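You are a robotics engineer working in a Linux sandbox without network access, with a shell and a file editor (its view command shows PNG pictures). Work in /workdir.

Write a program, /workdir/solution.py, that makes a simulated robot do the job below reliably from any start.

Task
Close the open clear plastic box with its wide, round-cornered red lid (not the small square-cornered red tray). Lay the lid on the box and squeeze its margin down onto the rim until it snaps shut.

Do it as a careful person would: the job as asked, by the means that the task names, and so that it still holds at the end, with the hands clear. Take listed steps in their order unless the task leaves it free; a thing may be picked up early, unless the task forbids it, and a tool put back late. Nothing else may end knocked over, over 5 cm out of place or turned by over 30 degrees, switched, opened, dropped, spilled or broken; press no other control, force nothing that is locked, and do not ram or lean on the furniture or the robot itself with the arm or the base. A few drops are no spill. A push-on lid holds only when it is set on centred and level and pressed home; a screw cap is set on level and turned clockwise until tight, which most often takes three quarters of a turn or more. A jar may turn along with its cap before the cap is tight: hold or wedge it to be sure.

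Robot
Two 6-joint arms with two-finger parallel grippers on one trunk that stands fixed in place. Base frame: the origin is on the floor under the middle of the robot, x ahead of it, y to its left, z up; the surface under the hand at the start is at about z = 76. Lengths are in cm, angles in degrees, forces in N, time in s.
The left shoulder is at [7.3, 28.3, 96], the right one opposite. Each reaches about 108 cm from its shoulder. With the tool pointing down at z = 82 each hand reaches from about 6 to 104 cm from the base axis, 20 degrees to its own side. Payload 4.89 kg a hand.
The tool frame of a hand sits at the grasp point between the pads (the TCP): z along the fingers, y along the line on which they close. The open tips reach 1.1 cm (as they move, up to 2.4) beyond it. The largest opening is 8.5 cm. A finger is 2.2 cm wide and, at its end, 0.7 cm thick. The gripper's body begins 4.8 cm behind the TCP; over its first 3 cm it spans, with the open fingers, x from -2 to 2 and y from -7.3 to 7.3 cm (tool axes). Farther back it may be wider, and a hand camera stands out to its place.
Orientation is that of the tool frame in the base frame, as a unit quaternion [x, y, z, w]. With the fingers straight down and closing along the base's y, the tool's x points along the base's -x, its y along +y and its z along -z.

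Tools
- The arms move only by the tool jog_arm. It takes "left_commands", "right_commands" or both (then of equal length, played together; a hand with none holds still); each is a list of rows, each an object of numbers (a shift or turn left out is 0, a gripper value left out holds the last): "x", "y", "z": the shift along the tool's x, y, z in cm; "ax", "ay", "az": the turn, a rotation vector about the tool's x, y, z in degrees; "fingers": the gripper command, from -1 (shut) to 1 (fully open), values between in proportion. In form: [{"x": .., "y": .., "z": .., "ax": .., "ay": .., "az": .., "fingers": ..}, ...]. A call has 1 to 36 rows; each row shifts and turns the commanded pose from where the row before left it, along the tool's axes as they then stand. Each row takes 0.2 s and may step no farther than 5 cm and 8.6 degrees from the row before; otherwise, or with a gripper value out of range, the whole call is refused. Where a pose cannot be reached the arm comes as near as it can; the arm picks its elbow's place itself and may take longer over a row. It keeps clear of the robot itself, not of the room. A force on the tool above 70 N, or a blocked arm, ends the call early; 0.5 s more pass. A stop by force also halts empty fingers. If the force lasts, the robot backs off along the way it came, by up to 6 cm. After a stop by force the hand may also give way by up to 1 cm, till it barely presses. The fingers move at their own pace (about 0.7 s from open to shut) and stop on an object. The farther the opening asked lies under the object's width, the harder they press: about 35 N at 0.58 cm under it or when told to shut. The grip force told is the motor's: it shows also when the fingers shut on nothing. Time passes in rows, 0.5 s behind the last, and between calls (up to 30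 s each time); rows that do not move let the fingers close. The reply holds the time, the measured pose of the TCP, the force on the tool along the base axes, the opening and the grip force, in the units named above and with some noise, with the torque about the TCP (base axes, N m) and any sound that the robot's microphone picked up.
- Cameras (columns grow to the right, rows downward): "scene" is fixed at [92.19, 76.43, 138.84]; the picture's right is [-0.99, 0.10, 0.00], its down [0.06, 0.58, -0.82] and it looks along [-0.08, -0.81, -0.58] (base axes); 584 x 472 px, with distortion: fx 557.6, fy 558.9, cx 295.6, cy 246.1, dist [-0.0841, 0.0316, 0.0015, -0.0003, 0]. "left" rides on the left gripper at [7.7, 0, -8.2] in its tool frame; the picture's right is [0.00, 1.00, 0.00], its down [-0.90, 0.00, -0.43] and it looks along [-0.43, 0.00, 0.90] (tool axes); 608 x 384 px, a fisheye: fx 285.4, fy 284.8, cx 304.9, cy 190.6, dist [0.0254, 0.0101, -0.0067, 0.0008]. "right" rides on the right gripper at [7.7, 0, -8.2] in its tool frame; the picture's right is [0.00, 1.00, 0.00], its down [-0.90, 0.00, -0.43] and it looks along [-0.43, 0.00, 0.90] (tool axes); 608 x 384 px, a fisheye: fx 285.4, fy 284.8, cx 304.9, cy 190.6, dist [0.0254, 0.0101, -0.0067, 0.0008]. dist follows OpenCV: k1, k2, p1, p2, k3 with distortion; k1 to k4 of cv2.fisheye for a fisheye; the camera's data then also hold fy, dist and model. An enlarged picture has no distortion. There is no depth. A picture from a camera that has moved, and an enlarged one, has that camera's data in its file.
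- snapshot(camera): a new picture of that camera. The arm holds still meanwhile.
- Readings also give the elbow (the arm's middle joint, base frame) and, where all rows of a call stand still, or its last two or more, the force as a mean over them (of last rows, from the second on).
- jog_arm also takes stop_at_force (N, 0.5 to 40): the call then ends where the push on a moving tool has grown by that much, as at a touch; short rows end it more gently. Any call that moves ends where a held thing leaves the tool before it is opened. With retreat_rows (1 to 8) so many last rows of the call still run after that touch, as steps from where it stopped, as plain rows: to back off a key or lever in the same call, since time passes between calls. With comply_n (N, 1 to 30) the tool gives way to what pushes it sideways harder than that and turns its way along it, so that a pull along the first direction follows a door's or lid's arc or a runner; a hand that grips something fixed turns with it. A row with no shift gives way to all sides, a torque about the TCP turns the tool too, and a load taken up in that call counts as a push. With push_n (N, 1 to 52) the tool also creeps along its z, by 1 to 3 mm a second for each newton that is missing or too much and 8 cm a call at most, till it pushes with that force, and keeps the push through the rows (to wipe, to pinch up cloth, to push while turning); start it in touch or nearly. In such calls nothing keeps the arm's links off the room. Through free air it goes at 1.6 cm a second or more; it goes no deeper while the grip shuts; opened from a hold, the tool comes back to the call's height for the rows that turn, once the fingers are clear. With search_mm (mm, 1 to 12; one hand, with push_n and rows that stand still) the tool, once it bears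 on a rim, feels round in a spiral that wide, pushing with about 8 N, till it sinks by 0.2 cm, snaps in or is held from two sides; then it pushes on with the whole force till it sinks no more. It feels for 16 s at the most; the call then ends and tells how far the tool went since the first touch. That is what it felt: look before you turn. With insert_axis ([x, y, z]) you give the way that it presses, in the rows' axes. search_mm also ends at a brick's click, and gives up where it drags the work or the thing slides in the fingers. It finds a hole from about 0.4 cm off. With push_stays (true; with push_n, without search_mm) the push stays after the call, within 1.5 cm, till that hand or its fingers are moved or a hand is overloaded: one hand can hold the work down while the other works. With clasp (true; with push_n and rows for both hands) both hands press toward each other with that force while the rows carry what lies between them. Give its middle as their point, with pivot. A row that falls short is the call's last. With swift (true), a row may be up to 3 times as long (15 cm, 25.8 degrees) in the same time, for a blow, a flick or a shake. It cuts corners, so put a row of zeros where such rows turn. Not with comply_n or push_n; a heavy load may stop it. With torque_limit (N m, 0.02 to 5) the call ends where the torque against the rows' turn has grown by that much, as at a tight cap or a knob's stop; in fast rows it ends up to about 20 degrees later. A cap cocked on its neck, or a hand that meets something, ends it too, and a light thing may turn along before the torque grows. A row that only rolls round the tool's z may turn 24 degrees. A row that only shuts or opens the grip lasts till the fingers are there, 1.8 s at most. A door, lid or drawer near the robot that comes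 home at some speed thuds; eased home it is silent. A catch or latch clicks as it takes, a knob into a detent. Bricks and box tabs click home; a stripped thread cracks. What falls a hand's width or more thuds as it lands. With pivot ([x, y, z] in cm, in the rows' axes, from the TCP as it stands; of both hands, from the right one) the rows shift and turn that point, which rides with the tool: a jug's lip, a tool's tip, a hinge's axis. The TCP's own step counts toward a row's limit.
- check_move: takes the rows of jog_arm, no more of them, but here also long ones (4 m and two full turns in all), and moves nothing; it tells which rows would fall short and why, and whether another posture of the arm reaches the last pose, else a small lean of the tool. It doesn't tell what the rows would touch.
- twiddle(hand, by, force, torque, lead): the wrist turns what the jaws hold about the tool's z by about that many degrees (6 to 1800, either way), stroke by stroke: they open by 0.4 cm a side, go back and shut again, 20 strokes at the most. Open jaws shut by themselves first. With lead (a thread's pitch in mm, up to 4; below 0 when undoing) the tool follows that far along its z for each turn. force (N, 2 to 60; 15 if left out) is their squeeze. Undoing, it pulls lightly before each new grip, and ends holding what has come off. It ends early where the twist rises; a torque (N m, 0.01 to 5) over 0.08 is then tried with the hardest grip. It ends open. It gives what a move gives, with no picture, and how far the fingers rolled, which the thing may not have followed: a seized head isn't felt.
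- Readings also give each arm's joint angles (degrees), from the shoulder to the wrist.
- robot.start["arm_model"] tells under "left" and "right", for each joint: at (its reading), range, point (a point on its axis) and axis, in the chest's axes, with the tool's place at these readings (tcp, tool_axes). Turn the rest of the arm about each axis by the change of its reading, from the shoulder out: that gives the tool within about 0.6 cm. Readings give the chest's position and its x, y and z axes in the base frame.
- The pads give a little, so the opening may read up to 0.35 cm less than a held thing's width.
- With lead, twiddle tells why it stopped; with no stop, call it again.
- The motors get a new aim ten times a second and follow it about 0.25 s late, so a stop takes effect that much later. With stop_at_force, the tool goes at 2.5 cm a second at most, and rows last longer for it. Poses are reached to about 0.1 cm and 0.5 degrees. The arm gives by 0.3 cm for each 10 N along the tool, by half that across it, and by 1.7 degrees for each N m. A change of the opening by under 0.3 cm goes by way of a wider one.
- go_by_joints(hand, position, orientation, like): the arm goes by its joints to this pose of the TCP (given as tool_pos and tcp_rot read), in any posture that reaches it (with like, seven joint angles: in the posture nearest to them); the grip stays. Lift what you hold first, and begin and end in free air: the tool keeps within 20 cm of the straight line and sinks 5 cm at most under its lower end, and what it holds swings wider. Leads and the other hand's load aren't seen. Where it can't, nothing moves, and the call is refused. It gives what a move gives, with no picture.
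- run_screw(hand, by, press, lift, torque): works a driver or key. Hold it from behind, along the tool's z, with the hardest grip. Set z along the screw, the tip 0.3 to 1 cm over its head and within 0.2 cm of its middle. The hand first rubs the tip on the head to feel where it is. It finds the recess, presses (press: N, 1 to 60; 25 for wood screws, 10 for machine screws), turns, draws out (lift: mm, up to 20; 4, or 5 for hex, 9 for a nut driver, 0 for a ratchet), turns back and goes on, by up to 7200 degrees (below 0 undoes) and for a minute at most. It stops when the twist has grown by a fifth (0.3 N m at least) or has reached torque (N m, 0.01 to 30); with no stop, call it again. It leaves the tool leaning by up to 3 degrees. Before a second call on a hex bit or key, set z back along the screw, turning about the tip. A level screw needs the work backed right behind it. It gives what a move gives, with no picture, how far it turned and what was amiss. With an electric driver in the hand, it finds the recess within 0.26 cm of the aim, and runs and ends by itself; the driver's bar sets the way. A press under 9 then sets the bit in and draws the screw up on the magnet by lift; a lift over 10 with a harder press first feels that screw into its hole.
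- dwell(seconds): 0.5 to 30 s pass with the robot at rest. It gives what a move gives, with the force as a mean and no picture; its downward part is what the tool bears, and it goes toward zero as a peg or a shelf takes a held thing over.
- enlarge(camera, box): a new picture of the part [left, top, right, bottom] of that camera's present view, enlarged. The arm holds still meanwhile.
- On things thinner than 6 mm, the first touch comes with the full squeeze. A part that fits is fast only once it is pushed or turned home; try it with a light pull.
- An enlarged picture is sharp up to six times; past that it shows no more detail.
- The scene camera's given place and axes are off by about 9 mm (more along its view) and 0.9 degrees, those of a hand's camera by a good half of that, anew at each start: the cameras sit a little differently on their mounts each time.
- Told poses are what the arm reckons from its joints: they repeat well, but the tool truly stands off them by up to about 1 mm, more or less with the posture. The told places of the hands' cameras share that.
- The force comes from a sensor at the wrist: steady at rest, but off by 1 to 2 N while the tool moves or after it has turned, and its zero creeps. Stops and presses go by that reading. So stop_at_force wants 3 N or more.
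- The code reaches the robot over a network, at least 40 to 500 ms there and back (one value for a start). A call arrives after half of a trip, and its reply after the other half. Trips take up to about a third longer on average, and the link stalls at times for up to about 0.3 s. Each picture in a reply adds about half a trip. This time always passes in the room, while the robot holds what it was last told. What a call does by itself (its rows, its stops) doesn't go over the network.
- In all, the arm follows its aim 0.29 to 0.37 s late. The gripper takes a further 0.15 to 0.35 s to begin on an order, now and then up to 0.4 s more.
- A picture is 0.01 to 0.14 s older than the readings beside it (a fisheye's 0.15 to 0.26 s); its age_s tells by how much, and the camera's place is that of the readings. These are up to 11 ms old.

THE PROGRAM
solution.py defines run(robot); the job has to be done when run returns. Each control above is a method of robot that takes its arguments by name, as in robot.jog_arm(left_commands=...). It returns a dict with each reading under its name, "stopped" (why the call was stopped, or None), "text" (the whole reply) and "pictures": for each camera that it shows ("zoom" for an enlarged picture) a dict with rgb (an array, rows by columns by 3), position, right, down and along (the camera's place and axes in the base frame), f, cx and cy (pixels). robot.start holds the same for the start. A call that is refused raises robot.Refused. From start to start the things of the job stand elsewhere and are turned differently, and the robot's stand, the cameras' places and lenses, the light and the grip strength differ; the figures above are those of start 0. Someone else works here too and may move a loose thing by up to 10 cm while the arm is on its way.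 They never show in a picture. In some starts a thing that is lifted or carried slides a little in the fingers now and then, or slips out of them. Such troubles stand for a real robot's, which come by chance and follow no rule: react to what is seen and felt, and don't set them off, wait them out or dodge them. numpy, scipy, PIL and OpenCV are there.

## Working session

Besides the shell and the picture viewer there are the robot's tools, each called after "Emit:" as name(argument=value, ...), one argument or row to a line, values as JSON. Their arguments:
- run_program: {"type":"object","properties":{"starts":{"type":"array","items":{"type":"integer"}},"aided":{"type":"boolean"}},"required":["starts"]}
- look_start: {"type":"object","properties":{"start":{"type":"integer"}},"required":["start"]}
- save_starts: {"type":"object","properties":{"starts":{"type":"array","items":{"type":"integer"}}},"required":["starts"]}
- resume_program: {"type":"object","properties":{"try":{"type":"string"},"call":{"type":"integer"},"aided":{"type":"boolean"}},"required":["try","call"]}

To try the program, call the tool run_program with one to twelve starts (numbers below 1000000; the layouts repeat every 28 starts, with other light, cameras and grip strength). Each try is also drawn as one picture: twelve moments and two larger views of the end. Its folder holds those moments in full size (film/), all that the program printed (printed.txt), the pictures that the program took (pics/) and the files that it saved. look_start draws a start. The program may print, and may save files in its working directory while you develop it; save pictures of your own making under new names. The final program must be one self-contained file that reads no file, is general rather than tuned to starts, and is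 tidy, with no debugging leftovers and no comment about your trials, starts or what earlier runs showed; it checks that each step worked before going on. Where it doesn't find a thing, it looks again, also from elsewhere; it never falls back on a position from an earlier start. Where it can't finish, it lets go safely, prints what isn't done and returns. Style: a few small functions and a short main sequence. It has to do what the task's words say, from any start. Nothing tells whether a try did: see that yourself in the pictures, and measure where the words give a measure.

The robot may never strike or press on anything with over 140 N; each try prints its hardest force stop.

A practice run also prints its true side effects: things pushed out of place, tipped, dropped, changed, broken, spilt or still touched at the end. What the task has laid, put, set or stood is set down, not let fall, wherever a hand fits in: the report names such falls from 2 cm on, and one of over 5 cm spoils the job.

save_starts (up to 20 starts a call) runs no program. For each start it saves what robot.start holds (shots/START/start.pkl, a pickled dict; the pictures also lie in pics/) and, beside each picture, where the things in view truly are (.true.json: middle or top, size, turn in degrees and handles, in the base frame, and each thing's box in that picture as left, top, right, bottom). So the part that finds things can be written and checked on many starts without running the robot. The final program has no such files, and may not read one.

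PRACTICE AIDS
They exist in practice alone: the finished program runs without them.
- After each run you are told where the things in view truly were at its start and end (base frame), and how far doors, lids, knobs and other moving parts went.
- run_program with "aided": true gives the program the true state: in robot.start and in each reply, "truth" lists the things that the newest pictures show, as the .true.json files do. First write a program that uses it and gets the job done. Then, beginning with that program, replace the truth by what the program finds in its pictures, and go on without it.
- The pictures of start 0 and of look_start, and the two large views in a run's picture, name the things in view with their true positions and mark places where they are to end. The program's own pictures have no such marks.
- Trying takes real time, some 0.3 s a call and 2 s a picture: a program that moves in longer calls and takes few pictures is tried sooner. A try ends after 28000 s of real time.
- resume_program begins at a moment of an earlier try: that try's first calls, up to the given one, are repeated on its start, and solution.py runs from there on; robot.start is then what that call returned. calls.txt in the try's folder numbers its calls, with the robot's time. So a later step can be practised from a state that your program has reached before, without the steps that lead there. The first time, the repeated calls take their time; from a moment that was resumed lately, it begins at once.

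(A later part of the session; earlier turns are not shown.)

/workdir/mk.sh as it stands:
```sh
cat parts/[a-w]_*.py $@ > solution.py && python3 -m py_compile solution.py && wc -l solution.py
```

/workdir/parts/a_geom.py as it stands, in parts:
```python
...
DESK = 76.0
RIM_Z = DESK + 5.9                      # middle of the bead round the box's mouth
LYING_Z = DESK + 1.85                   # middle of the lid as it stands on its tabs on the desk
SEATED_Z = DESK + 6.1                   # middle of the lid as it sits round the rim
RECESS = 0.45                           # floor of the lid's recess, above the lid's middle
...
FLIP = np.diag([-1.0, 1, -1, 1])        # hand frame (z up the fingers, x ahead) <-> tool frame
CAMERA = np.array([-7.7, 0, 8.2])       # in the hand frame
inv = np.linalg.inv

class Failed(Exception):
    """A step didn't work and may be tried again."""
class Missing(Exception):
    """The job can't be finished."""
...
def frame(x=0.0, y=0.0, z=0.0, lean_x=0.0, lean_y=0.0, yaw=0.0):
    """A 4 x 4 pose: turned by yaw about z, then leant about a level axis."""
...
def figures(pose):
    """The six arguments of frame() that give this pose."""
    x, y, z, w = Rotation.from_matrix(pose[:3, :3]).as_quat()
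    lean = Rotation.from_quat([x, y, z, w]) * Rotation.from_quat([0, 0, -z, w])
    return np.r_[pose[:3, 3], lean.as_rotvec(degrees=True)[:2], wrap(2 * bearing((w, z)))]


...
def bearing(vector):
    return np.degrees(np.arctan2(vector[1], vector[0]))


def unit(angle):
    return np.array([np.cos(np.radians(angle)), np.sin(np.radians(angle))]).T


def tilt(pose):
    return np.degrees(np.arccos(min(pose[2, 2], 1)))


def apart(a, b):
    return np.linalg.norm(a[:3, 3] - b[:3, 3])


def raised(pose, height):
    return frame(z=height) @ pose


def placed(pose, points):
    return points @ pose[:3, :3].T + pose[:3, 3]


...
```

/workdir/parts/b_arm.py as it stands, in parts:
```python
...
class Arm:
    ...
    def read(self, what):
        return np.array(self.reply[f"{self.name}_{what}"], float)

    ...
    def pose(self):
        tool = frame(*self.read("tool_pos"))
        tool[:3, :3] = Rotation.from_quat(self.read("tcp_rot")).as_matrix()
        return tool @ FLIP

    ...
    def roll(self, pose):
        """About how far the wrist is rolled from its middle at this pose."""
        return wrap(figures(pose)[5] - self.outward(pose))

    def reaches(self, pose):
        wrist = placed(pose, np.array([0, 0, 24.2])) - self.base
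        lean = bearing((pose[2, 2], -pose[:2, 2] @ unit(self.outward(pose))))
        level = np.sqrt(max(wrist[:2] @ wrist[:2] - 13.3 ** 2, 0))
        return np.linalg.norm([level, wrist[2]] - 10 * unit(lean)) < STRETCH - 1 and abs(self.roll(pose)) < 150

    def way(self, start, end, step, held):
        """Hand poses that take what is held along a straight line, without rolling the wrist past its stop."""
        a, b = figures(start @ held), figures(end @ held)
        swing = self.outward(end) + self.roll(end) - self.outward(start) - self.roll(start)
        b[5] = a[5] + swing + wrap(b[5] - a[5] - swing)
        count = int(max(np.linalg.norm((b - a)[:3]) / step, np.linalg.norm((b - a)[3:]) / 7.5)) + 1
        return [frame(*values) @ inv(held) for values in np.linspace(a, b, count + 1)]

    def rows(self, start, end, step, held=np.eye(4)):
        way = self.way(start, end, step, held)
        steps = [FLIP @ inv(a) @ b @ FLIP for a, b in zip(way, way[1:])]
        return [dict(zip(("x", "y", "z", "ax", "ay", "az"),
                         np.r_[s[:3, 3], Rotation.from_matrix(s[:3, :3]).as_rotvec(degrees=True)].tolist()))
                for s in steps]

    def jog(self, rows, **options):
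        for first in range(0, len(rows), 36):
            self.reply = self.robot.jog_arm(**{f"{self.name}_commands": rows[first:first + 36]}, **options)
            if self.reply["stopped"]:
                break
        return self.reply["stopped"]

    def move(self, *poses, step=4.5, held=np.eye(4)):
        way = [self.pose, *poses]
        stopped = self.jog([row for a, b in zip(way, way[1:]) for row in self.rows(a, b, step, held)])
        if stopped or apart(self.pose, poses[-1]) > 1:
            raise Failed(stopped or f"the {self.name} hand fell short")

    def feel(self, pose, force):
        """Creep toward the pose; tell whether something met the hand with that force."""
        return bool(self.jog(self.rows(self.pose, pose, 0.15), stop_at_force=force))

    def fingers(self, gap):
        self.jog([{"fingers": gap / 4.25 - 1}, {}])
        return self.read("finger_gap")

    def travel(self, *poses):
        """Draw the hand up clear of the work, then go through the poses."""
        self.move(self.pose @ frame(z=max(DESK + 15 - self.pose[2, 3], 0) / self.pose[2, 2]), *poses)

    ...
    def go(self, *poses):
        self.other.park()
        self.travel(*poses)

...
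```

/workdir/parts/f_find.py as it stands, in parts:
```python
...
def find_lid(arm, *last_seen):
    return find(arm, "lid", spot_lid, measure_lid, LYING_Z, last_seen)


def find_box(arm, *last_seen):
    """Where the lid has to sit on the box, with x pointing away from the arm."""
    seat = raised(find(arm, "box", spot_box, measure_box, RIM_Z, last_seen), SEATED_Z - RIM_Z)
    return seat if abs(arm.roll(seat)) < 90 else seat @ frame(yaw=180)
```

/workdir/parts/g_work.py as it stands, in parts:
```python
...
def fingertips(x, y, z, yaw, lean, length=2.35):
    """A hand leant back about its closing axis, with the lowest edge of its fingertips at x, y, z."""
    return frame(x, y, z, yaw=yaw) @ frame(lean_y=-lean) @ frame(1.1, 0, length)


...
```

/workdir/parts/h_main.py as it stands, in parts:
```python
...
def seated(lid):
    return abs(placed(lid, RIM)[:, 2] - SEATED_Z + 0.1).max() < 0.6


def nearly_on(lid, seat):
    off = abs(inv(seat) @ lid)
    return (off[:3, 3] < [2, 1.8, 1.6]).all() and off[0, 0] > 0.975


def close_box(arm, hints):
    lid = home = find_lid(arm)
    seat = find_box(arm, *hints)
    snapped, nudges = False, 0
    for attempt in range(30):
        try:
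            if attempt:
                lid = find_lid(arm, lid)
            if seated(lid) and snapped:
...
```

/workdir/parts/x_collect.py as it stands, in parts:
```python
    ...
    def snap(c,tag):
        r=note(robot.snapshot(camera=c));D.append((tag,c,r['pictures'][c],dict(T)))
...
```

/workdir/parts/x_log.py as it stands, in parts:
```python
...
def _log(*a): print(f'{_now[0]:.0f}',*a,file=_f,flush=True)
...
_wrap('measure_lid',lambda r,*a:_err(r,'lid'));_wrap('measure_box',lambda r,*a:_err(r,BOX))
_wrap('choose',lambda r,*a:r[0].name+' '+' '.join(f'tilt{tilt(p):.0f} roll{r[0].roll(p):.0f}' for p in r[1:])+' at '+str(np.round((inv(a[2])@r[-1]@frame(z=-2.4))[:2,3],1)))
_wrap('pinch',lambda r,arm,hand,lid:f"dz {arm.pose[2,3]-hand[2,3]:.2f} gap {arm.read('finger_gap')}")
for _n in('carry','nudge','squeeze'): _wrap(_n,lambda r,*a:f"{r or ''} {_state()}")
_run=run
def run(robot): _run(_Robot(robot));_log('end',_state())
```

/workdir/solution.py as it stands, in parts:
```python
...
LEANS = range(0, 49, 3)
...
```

```bash
cd /workdir && head -n 32 runs/033_start13/log.txt; sed -n 34,44p runs/033_start7/calls.txt | cut -c1-260
```

```text
23 measure_lid err [-0.1 0.1 0.0 -0.0 0.0 0.6]
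34 measure_box err [-0.2 0.1 2.9 0.0 0.0 0.7]
34 choose left tilt21 roll-16 tilt22 roll1 at [-8.4  0.9]
45 pinch dz 0.02 gap 1.19
49 carry EXC stopped in row 13 (left hand): the held thing left the tool; the comma | rel -16.2 7.3 -23 z77.8 t0 box 100.3 16.7 79 t0
62 measure_lid err [0.0 0.1 0.0 -0.1 1.0 1.2]
73 measure_box err [-0.2 0.1 2.9 0.0 0.0 0.8]
73 choose left tilt21 roll-12 tilt22 roll1 at [-8.4  0.9]
78 BOXMOVE [100.3, 16.7, 79.0] [101.9, 17.6, 79.0]
83 pinch dz -0.08 gap 1.19
89 carry EXC the left hand fell short | rel -1.5 2.5 -12 z83.2 t6 box 102.2 17.8 90 t0
102 measure_lid err [-0.0 0.2 0.1 11.5 10.0 -0.8]
102 choose left tilt9 roll8 tilt9 roll8 at [ 4.  -5.4]
111 nudge  | rel -1.1 1.6 -6 z83.1 t15 box 102.2 17.8 90 t0
123 measure_lid err [0.0 0.0 0.0 11.7 7.6 -0.5]
123 choose left tilt9 roll3 tilt9 roll3 at [-4.  -4.8]
132 nudge  | rel -1.7 1.2 -9 z82.8 t11 box 102.2 17.8 90 t0
144 measure_lid err [0.0 0.1 0.1 7.3 6.2 -0.9]
144 choose left tilt24 roll11 tilt24 roll10 at [8.8 0. ]
152 nudge  | rel -1.5 0.9 -9 z82.9 t11 box 102.4 18.7 88 t0
165 measure_lid err [-0.0 0.1 -0.0 7.1 6.2 0.1]
165 choose EXC no hand reaches that far | rel -1.5 0.9 -9 z82.9 t11 box 102.4 18.7 88 t0
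165 nudge EXC no hand reaches that far | rel -1.5 0.9 -9 z82.9 t11 box 102.4 18.7 88 t0
175 measure_lid err [-0.0 0.1 0.1 6.1 6.1 0.1]
175 choose left tilt25 roll-2 tilt18 roll-16 at [21.4 -9. ]
186 pinch dz -0.18 gap 1.19
193 carry  | rel -28.0 19.6 -41 z77.8 t0 box 102.5 19.0 87 t0
205 measure_lid err [0.0 0.1 0.1 -2.0 0.6 0.3]
216 measure_box err [0.1 0.0 2.9 0.0 0.0 0.8]
216 choose left tilt22 roll-15 tilt25 roll8 at [-8.4  0.9]
227 pinch dz -0.08 gap 1.19
234 carry  | rel 0.6 0.0 1 z82.8 t7 box 102.5 19.0 87 t0
34 70.5 s enlarge
35 73.9 s jog_arm
36 74.2 s enlarge
37 76.6 s jog_arm
38 79.7 s jog_arm
39 83.8 s jog_arm
40 85.8 s jog_arm
41 87.1 s jog_arm
42 87.3 s snapshot
43 90.2 s jog_arm
44 90.5 s enlarge
```

View /workdir/runs/033_start7/film.png

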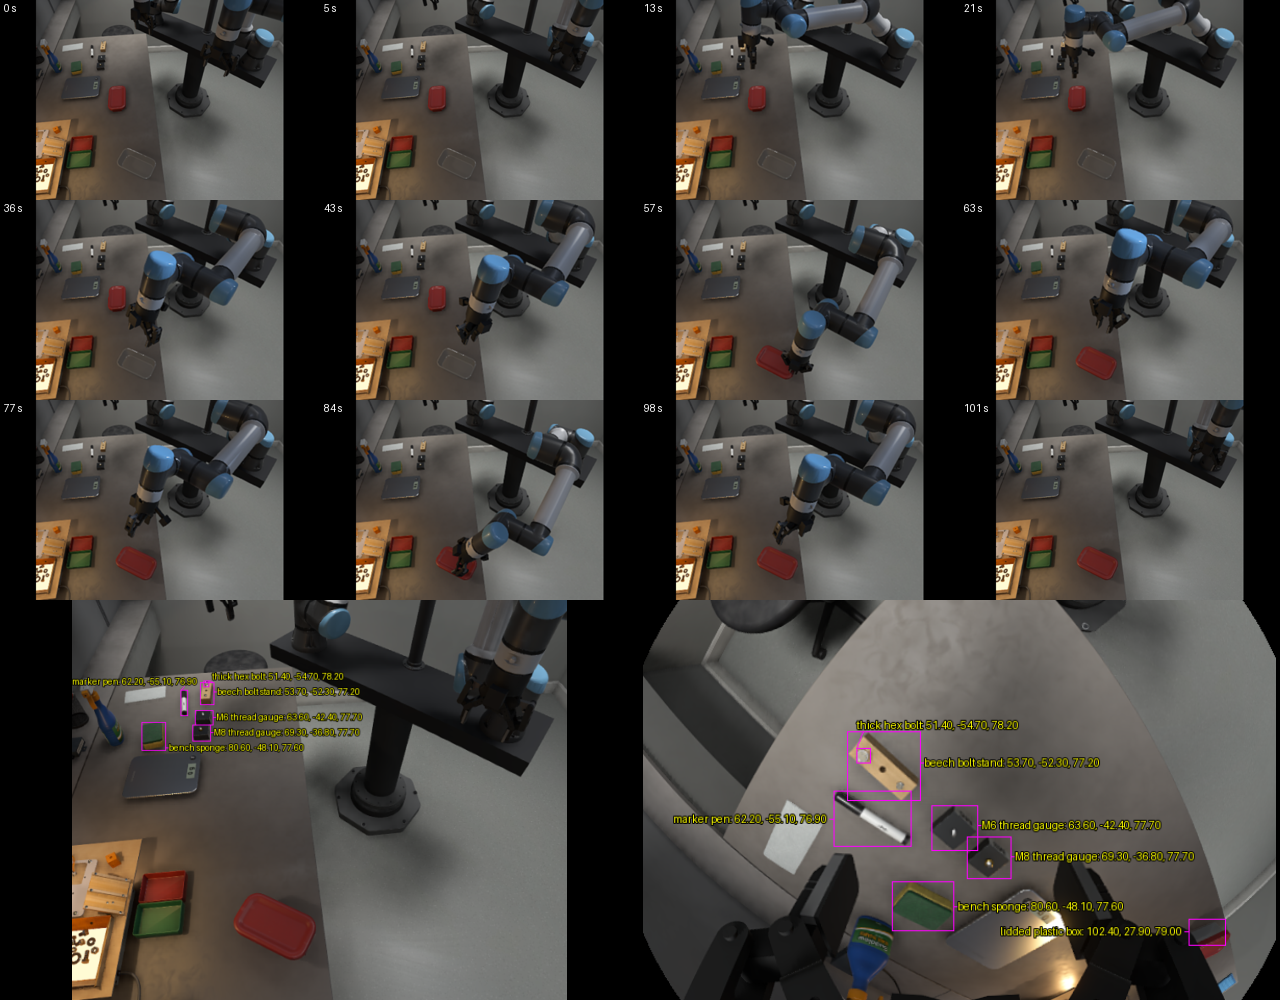

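```bash
cd /workdir
cat > parts/x_press.py <<'E'

def run(robot):
    import pickle
    r=robot.dwell(seconds=.5);robot.start.update({'chest position':[0,0,96],'arm_model':{'left':{'point':[[6,42,0]]},'right':{'point':[[6,-42,0]]}}})
    a=Arm(robot,'left');a.reply=r;f=open('log.txt','w')
    T={t['name']:t for t in r['truth']};b=T['lid'];seat=frame(*b['centre'][:2],82.1,yaw=-77)
    print(a.roll(seat),file=f)
    def press(tag,gap,opts,L):
        h=next(p for p in (seat@fingertips(*opts,l,L) for l in range(6,60,3)) if a.reaches(p))
        a.fingers(gap);a.travel(raised(h,.7)@frame(z=8),raised(h,.7));s=a.feel(raised(h,-1.6),20);t=a.reply['text'];l=[x for x in a.reply['truth'] if x['name']=='lid'][0]
        print(tag,round(tilt(h)),s,'snap' in t,np.round(figures(a.pose)-figures(h),2),a.read('force'),a.read('finger_gap'),l['centre'],l['tilt'],str(a.reply['stopped'])[:20],file=f,flush=True)
        a.jog(a.rows(a.pose,raised(a.pose,2),1))
    a.travel();a.fingers(0)
    press('inner long',0,(0,-3.85,.85,90),2.4)
    press('inner long wide',8,(0,-3.85,.85,90),1.35)
    press('inner end',0,(-7.4,0,.85,0),2.4)
    press('corner chord',7,(-4.6,-2.1,.85,55),1.6)
    for x in(-6,-4.5,-3,0,3): press(f'x{x}',7.6,(x,0,.85,15),1.35)
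E
sh mk.sh parts/x_press.py
```

```text
539 solution.py
```

Emit:
resume_program(
  try="033_start7",
  call=35,
  aided=true,
)

```text
start 7: the program crashed; ended at 99 s after 11 calls; force stops 0; side effects: none; picture: runs/034_start7/film.png
truly, at the start (base frame, cm): lidded plastic box middle [102.7, 27.5, 79.0], turned -76.0 degrees; lid middle [81.3, -7.8, 77.8], turned -135.0 degrees; brass hex nut middle [69.3, -36.8, 78.5], turned -133.0 degrees; flat digital scale tare button middle [79.1, -28.9, 77.9], slid to -0.0 (shut 0.0, open 0.2); M8 thread gauge middle [69.3, -36.8, 77.7], turned -133.0 degrees
truly, at the end (base frame, cm): lidded plastic box middle [102.7, 27.5, 79.0], turned -77.0 degrees; lid middle [102.7, 27.5, 82.1], turned -77.0 degrees; undersize washer middle [127.1, 25.4, 76.5], turned -135.0 degrees; green pass tray middle [117.3, 5.0, 77.4], turned -135.0 degrees; red reject tray middle [111.9, -0.4, 77.4], turned -135.0 degrees; large washer middle [130.1, 22.7, 76.5], turned -135.0 degrees; thick hex bolt middle [51.4, -54.7, 78.2], turned -135.0 degrees; beech bolt stand middle [53.7, -52.3, 77.2], turned -135.0 degrees; blue goods tray middle [131.5, 26.9, 77.1], turned -135.0 degrees; M6 thread gauge middle [63.6, -42.4, 77.7], turned -136.0 degrees; marker pen middle [62.2, -55.1, 76.9], turned -127.0 degrees; brass hex nut middle [69.3, -36.8, 78.5], turned -133.0 degrees; grey console cable middle [134.4, 16.3, 76.5]; long hex bolt middle [135.8, 28.3, 76.9], turned -35.0 degrees; M8 thread gauge middle [69.3, -36.8, 77.7], turned -133.0 degrees; hex nut middle [130.1, 2.6, 82.3], turned -123.0 degrees
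truly, parts that move: flat digital scale tare button slides from 0 (shut) to 2 (open) mm: -0 at the start, -0 to -0 on the way, -0 at the end
Traceback (most recent call last):
  File "solution.py", line 537, in run
    press('inner end',0,(-7.4,0,.85,0),2.4)
    ~~~~~^^^^^^^^^^^^^^^^^^^^^^^^^^^^^^^^^^
  File "solution.py", line 530, in press
    h=next(p for p in (seat@fingertips(*opts,l,L) for l in range(6,60,3)) if a.reaches(p))
StopIteration
```

```bash
cd /workdir && cat runs/034*/log.txt
```

```text
-68.47213177460125
inner long 15 False False [-0.06 -0.04 -0.24 -0.25 -0.65 -0.01] [-0.9 -0.3 19.3] 0.0 [102.7, 27.5, 82.0] 2 None
inner long wide 15 True False [-0.   -0.03 -0.21 -0.07 -0.16 -0.03] [ 0.2 -0.2  5.4] 7.99 [102.7, 27.5, 82.0] 1 stopped in row 16 (l
```

```bash
cd /workdir && sed -i "s/    press('inner long',.*//; s/    press('inner long wide',.*//; s/press('inner end',0,(-7.4,0,.85,0),2.4)/press('corner chord near',7,(-4.6,-2.1,.85,55),1.6)/; s/press('corner chord',7,(-4.6,-2.1,.85,55),1.6)/press('chord',8.3,(-5.5,-.2,.85,28),1.35)/; s/7.6,(x,0,.85,15)/8.5,(x,0,.85,27)/" parts/x_press.py && sh mk.sh parts/x_press.py
```

```text
539 solution.py
```

Emit:
resume_program(
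  try="033_start7",
  call=35,
  aided=true,
)

```text
start 7: the program ran to its end; ended at 145 s after 31 calls; force stops 0; side effects: none; picture: runs/035_start7/film.png
truly, at the start (base frame, cm): lidded plastic box middle [102.7, 27.5, 79.0], turned -76.0 degrees; lid middle [81.3, -7.8, 77.8], turned -135.0 degrees; brass hex nut middle [69.3, -36.8, 78.5], turned -133.0 degrees; flat digital scale tare button middle [79.1, -28.9, 77.9], slid to -0.0 (shut 0.0, open 0.2); M8 thread gauge middle [69.3, -36.8, 77.7], turned -133.0 degrees
truly, at the end (base frame, cm): lidded plastic box middle [102.9, 27.6, 79.0], turned -76.0 degrees; lid middle [102.9, 27.6, 81.9], turned -76.0 degrees; undersize washer middle [127.1, 25.4, 76.5], turned -135.0 degrees; green pass tray middle [117.3, 5.0, 77.4], turned -135.0 degrees; red reject tray middle [111.9, -0.4, 77.4], turned -135.0 degrees; black hex nut middle [129.9, 28.1, 76.7], turned -115.0 degrees; large washer middle [130.1, 22.7, 76.5], turned -135.0 degrees; blue goods tray middle [131.5, 26.9, 77.1], turned -135.0 degrees; thick hex bolt middle [51.4, -54.7, 78.2], turned -135.0 degrees; beech bolt stand middle [53.7, -52.3, 77.2], turned -135.0 degrees; grey console cable middle [134.4, 16.3, 76.5]; hex nut middle [130.1, 2.6, 82.3], turned -123.0 degrees; M6 thread gauge middle [63.6, -42.4, 77.7], turned -136.0 degrees; small washer middle [129.7, 0.3, 82.1], turned -135.0 degrees; long hex bolt middle [131.9, 2.5, 82.5], turned -39.0 degrees; marker pen middle [62.2, -55.1, 76.9], turned -127.0 degrees
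truly, parts that move: flat digital scale tare button slides from 0 (shut) to 2 (open) mm: -0 at the start, -0 to -0 on the way, -0 at the end
```

```bash
cd /workdir && cat runs/035*/log.txt
```

```text
-68.47213177460125
corner chord near 15 True True [ 0.03  0.02 -0.17 -0.31 -0.27 -0.1 ] [0.4 0.6 3.2] 7.08 [102.7, 27.6, 81.9] 0 stopped in row 16 (l
chord 24 False False [-0.06 -0.09 -0.6  -0.64  0.41  0.17] [-0.2 -3.9 16.1] 8.55 [102.8, 27.5, 81.9] 0 None
x-6 27 False False [ 0.02 -0.14 -0.55 -0.75  0.68 -0.02] [-2.5 -2.3 16.6] 8.55 [102.8, 27.6, 81.9] 0 None
x-4.5 27 False False [ 0.08 -0.02 -0.46 -0.2  -0.11  0.09] [-2.3 -0.2 17.2] 8.55 [102.9, 27.6, 81.9] 0 None
x-3 30 False False [ 0.14 -0.   -0.43 -0.33 -0.15 -0.16] [-1.3 -0.4 17. ] 8.55 [102.9, 27.6, 81.9] 0 None
x0 33 False False [ 0.09  0.   -0.41 -0.33 -0.47  0.08] [-0.4 -1.2 18.6] 8.55 [102.9, 27.6, 81.9] 0 None
x3 36 False False [ 0.04 -0.06 -0.4  -0.3  -0.27  0.05] [-0.3 -1.8 17.9] 8.53 [102.9, 27.6, 81.9] 0 None
```

```bash
cd /workdir
cat > parts/g_work.py <<'E'

# ---------------------------------------------------------------- choosing hand poses

def fingertips(x, y, z, yaw, lean, length=2.35):
    """A hand leant back about its closing axis, with the lowest edge of its fingertips at x, y, z."""
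    return frame(x, y, z, yaw=yaw) @ frame(lean_y=-lean) @ frame(min(lean / 6, 1.1), 0, length)


def clear(hand, seat):
    """Whether the knuckles and the camera keep off the box and above low things on the desk."""
    points = placed(inv(seat) @ hand, HAND_SHAPE)
    return points[:, 2].min() > -2.5 and not (np.c_[abs(points[:, :2]), points[:, 2]] < [10, 6.5, 0.8]).all(1).any()


def choose(arm, options, seat):
    """Of (penalty, hand poses), the option that an arm reaches with the most upright hand: (arm, *poses)."""
    for _, poses in sorted(options, key=lambda option: option[0] + max(map(tilt, option[1]))):
        for worker in (arm, arm.other):
            if all(tilt(pose) < 50 and clear(pose, seat) and worker.reaches(pose) for pose in poses):
                return worker, *poses
    return None


def plan_carry(arm, lid, goal, seat):
    """A pinch at the middle of one side of the lid that is in reach both where it lies and at the goal."""
    options = []
    for (x, y, yaw), flip, lean in product(((0, 4.3, 0), (0, -4.3, 0), (7.8, 0, 90), (-7.8, 0, 90)), (0, 180), LEANS):
        grip = fingertips(x, y, RECESS, yaw + flip, lean)
        for end in (goal, goal @ frame(yaw=180)):
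            turn = abs(figures(inv(lid) @ end)[5])
            options.append((1.5 * abs(x) + turn / 20, (lid @ grip, end @ grip)))
    return choose(arm, options, seat)


def plan_nudge(arm, lid, seat):
    """A push of the shut fingers on the lid's skirt, where that hangs farthest and lowest over the rim."""
    off = inv(seat) @ lid
    off = off if off[0, 0] > 0 else off @ frame(yaw=180)
    edges = [frame(yaw=flip) @ frame(x, y, yaw=yaw)
             for flip in (0, 180) for x, y, yaw in ((-8.5, 0, 0), (-4, -4.9, 90), (4, -4.9, 90))]
    edge = min(edges, key=lambda edge: (inv(edge) @ off @ edge)[0, 3] - 4 * (off @ edge)[2, 0])
    inward = (inv(edge) @ off @ edge)[0, 3]
    stroke = [seat @ edge @ frame(x, 0, -0.7) for x in (inward - 2.2, max(inward, -0.5) - 0.1)]
    return choose(arm, [(abs(yaw) / 20, [tip @ frame(yaw=yaw) @ frame(lean_y=-lean) @ frame(z=2.4) for tip in stroke])
                        for yaw, lean in (*product((0, 90, -90), LEANS), (180, 0))], seat)


def plan_squeeze(arm, lid):
    """Both open fingertips on the margin, straight across the lid or across one of its corners."""
    seat = frame(*lid[:2, 3], SEATED_Z, yaw=figures(lid)[5])
    spans = ((0, 0, 0), (-3, 0, 0), (-4.1, -1.9, 57), (-4.1, 1.9, -57))
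    return choose(arm, [(3 * abs(x), [seat @ frame(yaw=flip) @ fingertips(x, y, 0.85, yaw, lean, 1.35)])
                        for (x, y, yaw), flip, lean in product(spans, (0, 180), LEANS)], seat)


# ---------------------------------------------------------------- handling the lid

def pinch(arm, hand, lid):
    """Feel for the floor of the recess with one finger, and shut on the margin."""
    arm.fingers(3)
    above, below = (frame(*(height * lid[:3, 2])) @ hand for height in (0.9, -0.9))
    arm.go(above @ frame(z=12), above)
    if not arm.feel(below, 4):
        raise Failed("the fingers didn't meet the lid")
    arm.move(raised(arm.pose, 0.05))
    if not 0.9 < arm.fingers(0) < 1.5:
        raise Failed("the fingers missed the lid's margin")


def set_down(arm):
    """Lower what the hand holds until it rests on something, and let go."""
    if arm.read("gripper_force") > 10 and arm.read("finger_gap") > 0.3:
        arm.feel(raised(arm.pose, DESK + 3 - arm.pose[2, 3]), 3.5)
    arm.fingers(3)


def carry(arm, start, end, lid, seat):
    """Take the lid from one hand pose to the other, low over the desk and rising only beside the box."""
    held = inv(start) @ lid

    def aloft(hand):
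        height = SEATED_Z + 4 if apart(hand @ held, seat) < 21 else LYING_Z + 3.3
        return raised(hand, height - (hand @ held)[2, 3])

    try:
        pinch(arm, start, lid)
        arm.move(*map(aloft, [*arm.way(start, end, 3.5, held), end]), raised(end, 0.5), step=3.6, held=held)
        if arm.read("finger_gap") < 0.9:
            raise Failed("the lid slipped out of the fingers")
    finally:
        set_down(arm)
    return end @ held


def nudge(arm, start, end):
    arm.fingers(0)
    arm.go(start @ frame(z=12), start)
    arm.move(end, step=0.3)
    arm.move(start)


def squeeze(arm, hand):
    """Press the margin down onto the rim; tell whether the lid was heard to snap."""
    arm.fingers(7.9)
    arm.go(raised(hand, 0.7) @ frame(z=12), raised(hand, 0.7))
    arm.feel(raised(hand, -2.2), 22)
    snapped = "heard: snap" in arm.reply["text"]
    arm.jog(arm.rows(arm.pose, raised(arm.pose, 3), 1))
    return snapped

E
python3 - <<'E'
s=open('/workdir/parts/a_geom.py').read()
s=s.replace("CAMERA = np.array([-7.7, 0, 8.2])       # in the hand frame\n","""LEANS = range(0, 49, 3)                 # how far a hand may lean back to gain reach
HAND_SHAPE = np.array([*product((-1.3, 1.3), (-3.5, 0, 3.5), [1.5]), *product((-2, 2), (-5.5, 0, 5.5), [5]),
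                       *product((-9.8, -5.6), (-2.2, 2.2), [8.5])])
""")
open('/workdir/parts/a_geom.py','w').write(s)
s=open('/workdir/parts/h_main.py').read()
a=s.index('def close_box');b=s.index('def run')
s=s[:a]+'''def needed(plan):
    if plan is None:
        raise Missing("no hand can get at the lid")
    return plan


def move_lid(arm, lid, seat, home):
    """Lay the lid on the box; if it covers the box or no one grip will do, put it on the desk for a fresh start."""
    goals = []
    if lid[2, 3] < SEATED_Z - 1.5:
        goals.append(seat @ frame(-0.6, 0.15 * np.sign(arm.roll(seat)), 0.8, lean_y=-6.5))
    beside = frame(*(seat[:2, 3] + 21 * unit(bearing(home[:2, 3] - seat[:2, 3]))), LYING_Z, yaw=figures(seat)[5])
    goals += [goal for goal in (home, beside) if apart(goal, lid) > 2]
    plans = filter(None, (plan_carry(arm, lid, goal, seat) for goal in goals))
    return carry(*needed(next(plans, None)), lid, seat)


def close_box(arm, hints):
    lid = home = find_lid(arm)
    seat = find_box(arm, *hints)
    snapped, nudges = False, 0
    for attempt in range(30):
        try:
            if attempt:
                lid = find_lid(arm, lid)
            if seated(lid) and snapped:
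                return
            if seated(lid):
                snapped = squeeze(*needed(plan_squeeze(arm, lid)))
            elif lid[2, 3] < LYING_Z - 0.5:
                raise Missing("the lid lies upside down")
            elif nudges < 4 and nearly_on(lid, seat) and (plan := plan_nudge(arm, lid, seat)):
                nudges += 1
                nudge(*plan)
            else:
                if attempt and lid[2, 3] < SEATED_Z - 1.5:
                    seat = find_box(arm, raised(seat, RIM_Z - SEATED_Z))
                nudges = 0
                lid = move_lid(arm, lid, seat, home)
        except Failed as failure:
            print("Looking again:", failure)
    raise Missing("the lid didn't snap shut")


'''+s[b:]
open('/workdir/parts/h_main.py','w').write(s)
s=open('/workdir/parts/x_log.py').read()
s=s.replace("lambda r,*a:r[0].name+","lambda r,*a:r and r[0].name+")
s=s.replace("_run=run","""_p=print
def print(*a,**k): _p(*a,**k) if k else _log('PRINT',*[str(x)[-60:] for x in a])
_mv=Arm.move
def _move(s,*p,**k):
    try: _mv(s,*p,**k)
    except Failed as e:
        if 'short' in str(e): _log('SHORT',np.round(figures(s.pose)-figures(p[-1]),1),np.round(figures(p[-1])),s.read('joint angles'))
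        raise
Arm.move=_move
_run=run""")
open('/workdir/parts/x_log.py','w').write(s)
E
cat > sm.py <<'E'
import glob,sys,re
for f in sorted(glob.glob(f'runs/{sys.argv[1]}*/log.txt'),key=lambda f:int(f.split('start')[1].split('/')[0])):
    o=[]
    for l in open(f):
        w=l.split();st=re.search(r'rel (.*) box',l);st=st and st.group(1)
        if w[1] in('carry','nudge','squeeze'): o.append(w[1][0].upper()+('!'+('drop' if 'held' in l or 'slipped' in l else ' '.join(w[3:8])) if 'EXC' in l else '')+('+' if 'True' in l else f'({st})'))
        elif w[1] in('BOXMOVE','SHORT'): o.append(w[1]+'@'+w[0])
        elif w[1].startswith('measure') and 'None' in l: o.append(w[1][8:]+'?')
        elif w[1]=='PRINT' and 'not closed' in l: o.append(' '.join(w[6:]))
        elif w[1]=='end': o.append(f'END {w[0]}s '+('OK' if 'z81.9 t0' in l else 'FAIL '+l.strip()))
    print(f.split('start')[1].split('/')[0],*o)
E
sh mk.sh parts/x_log.py
```

```text
596 solution.py
```

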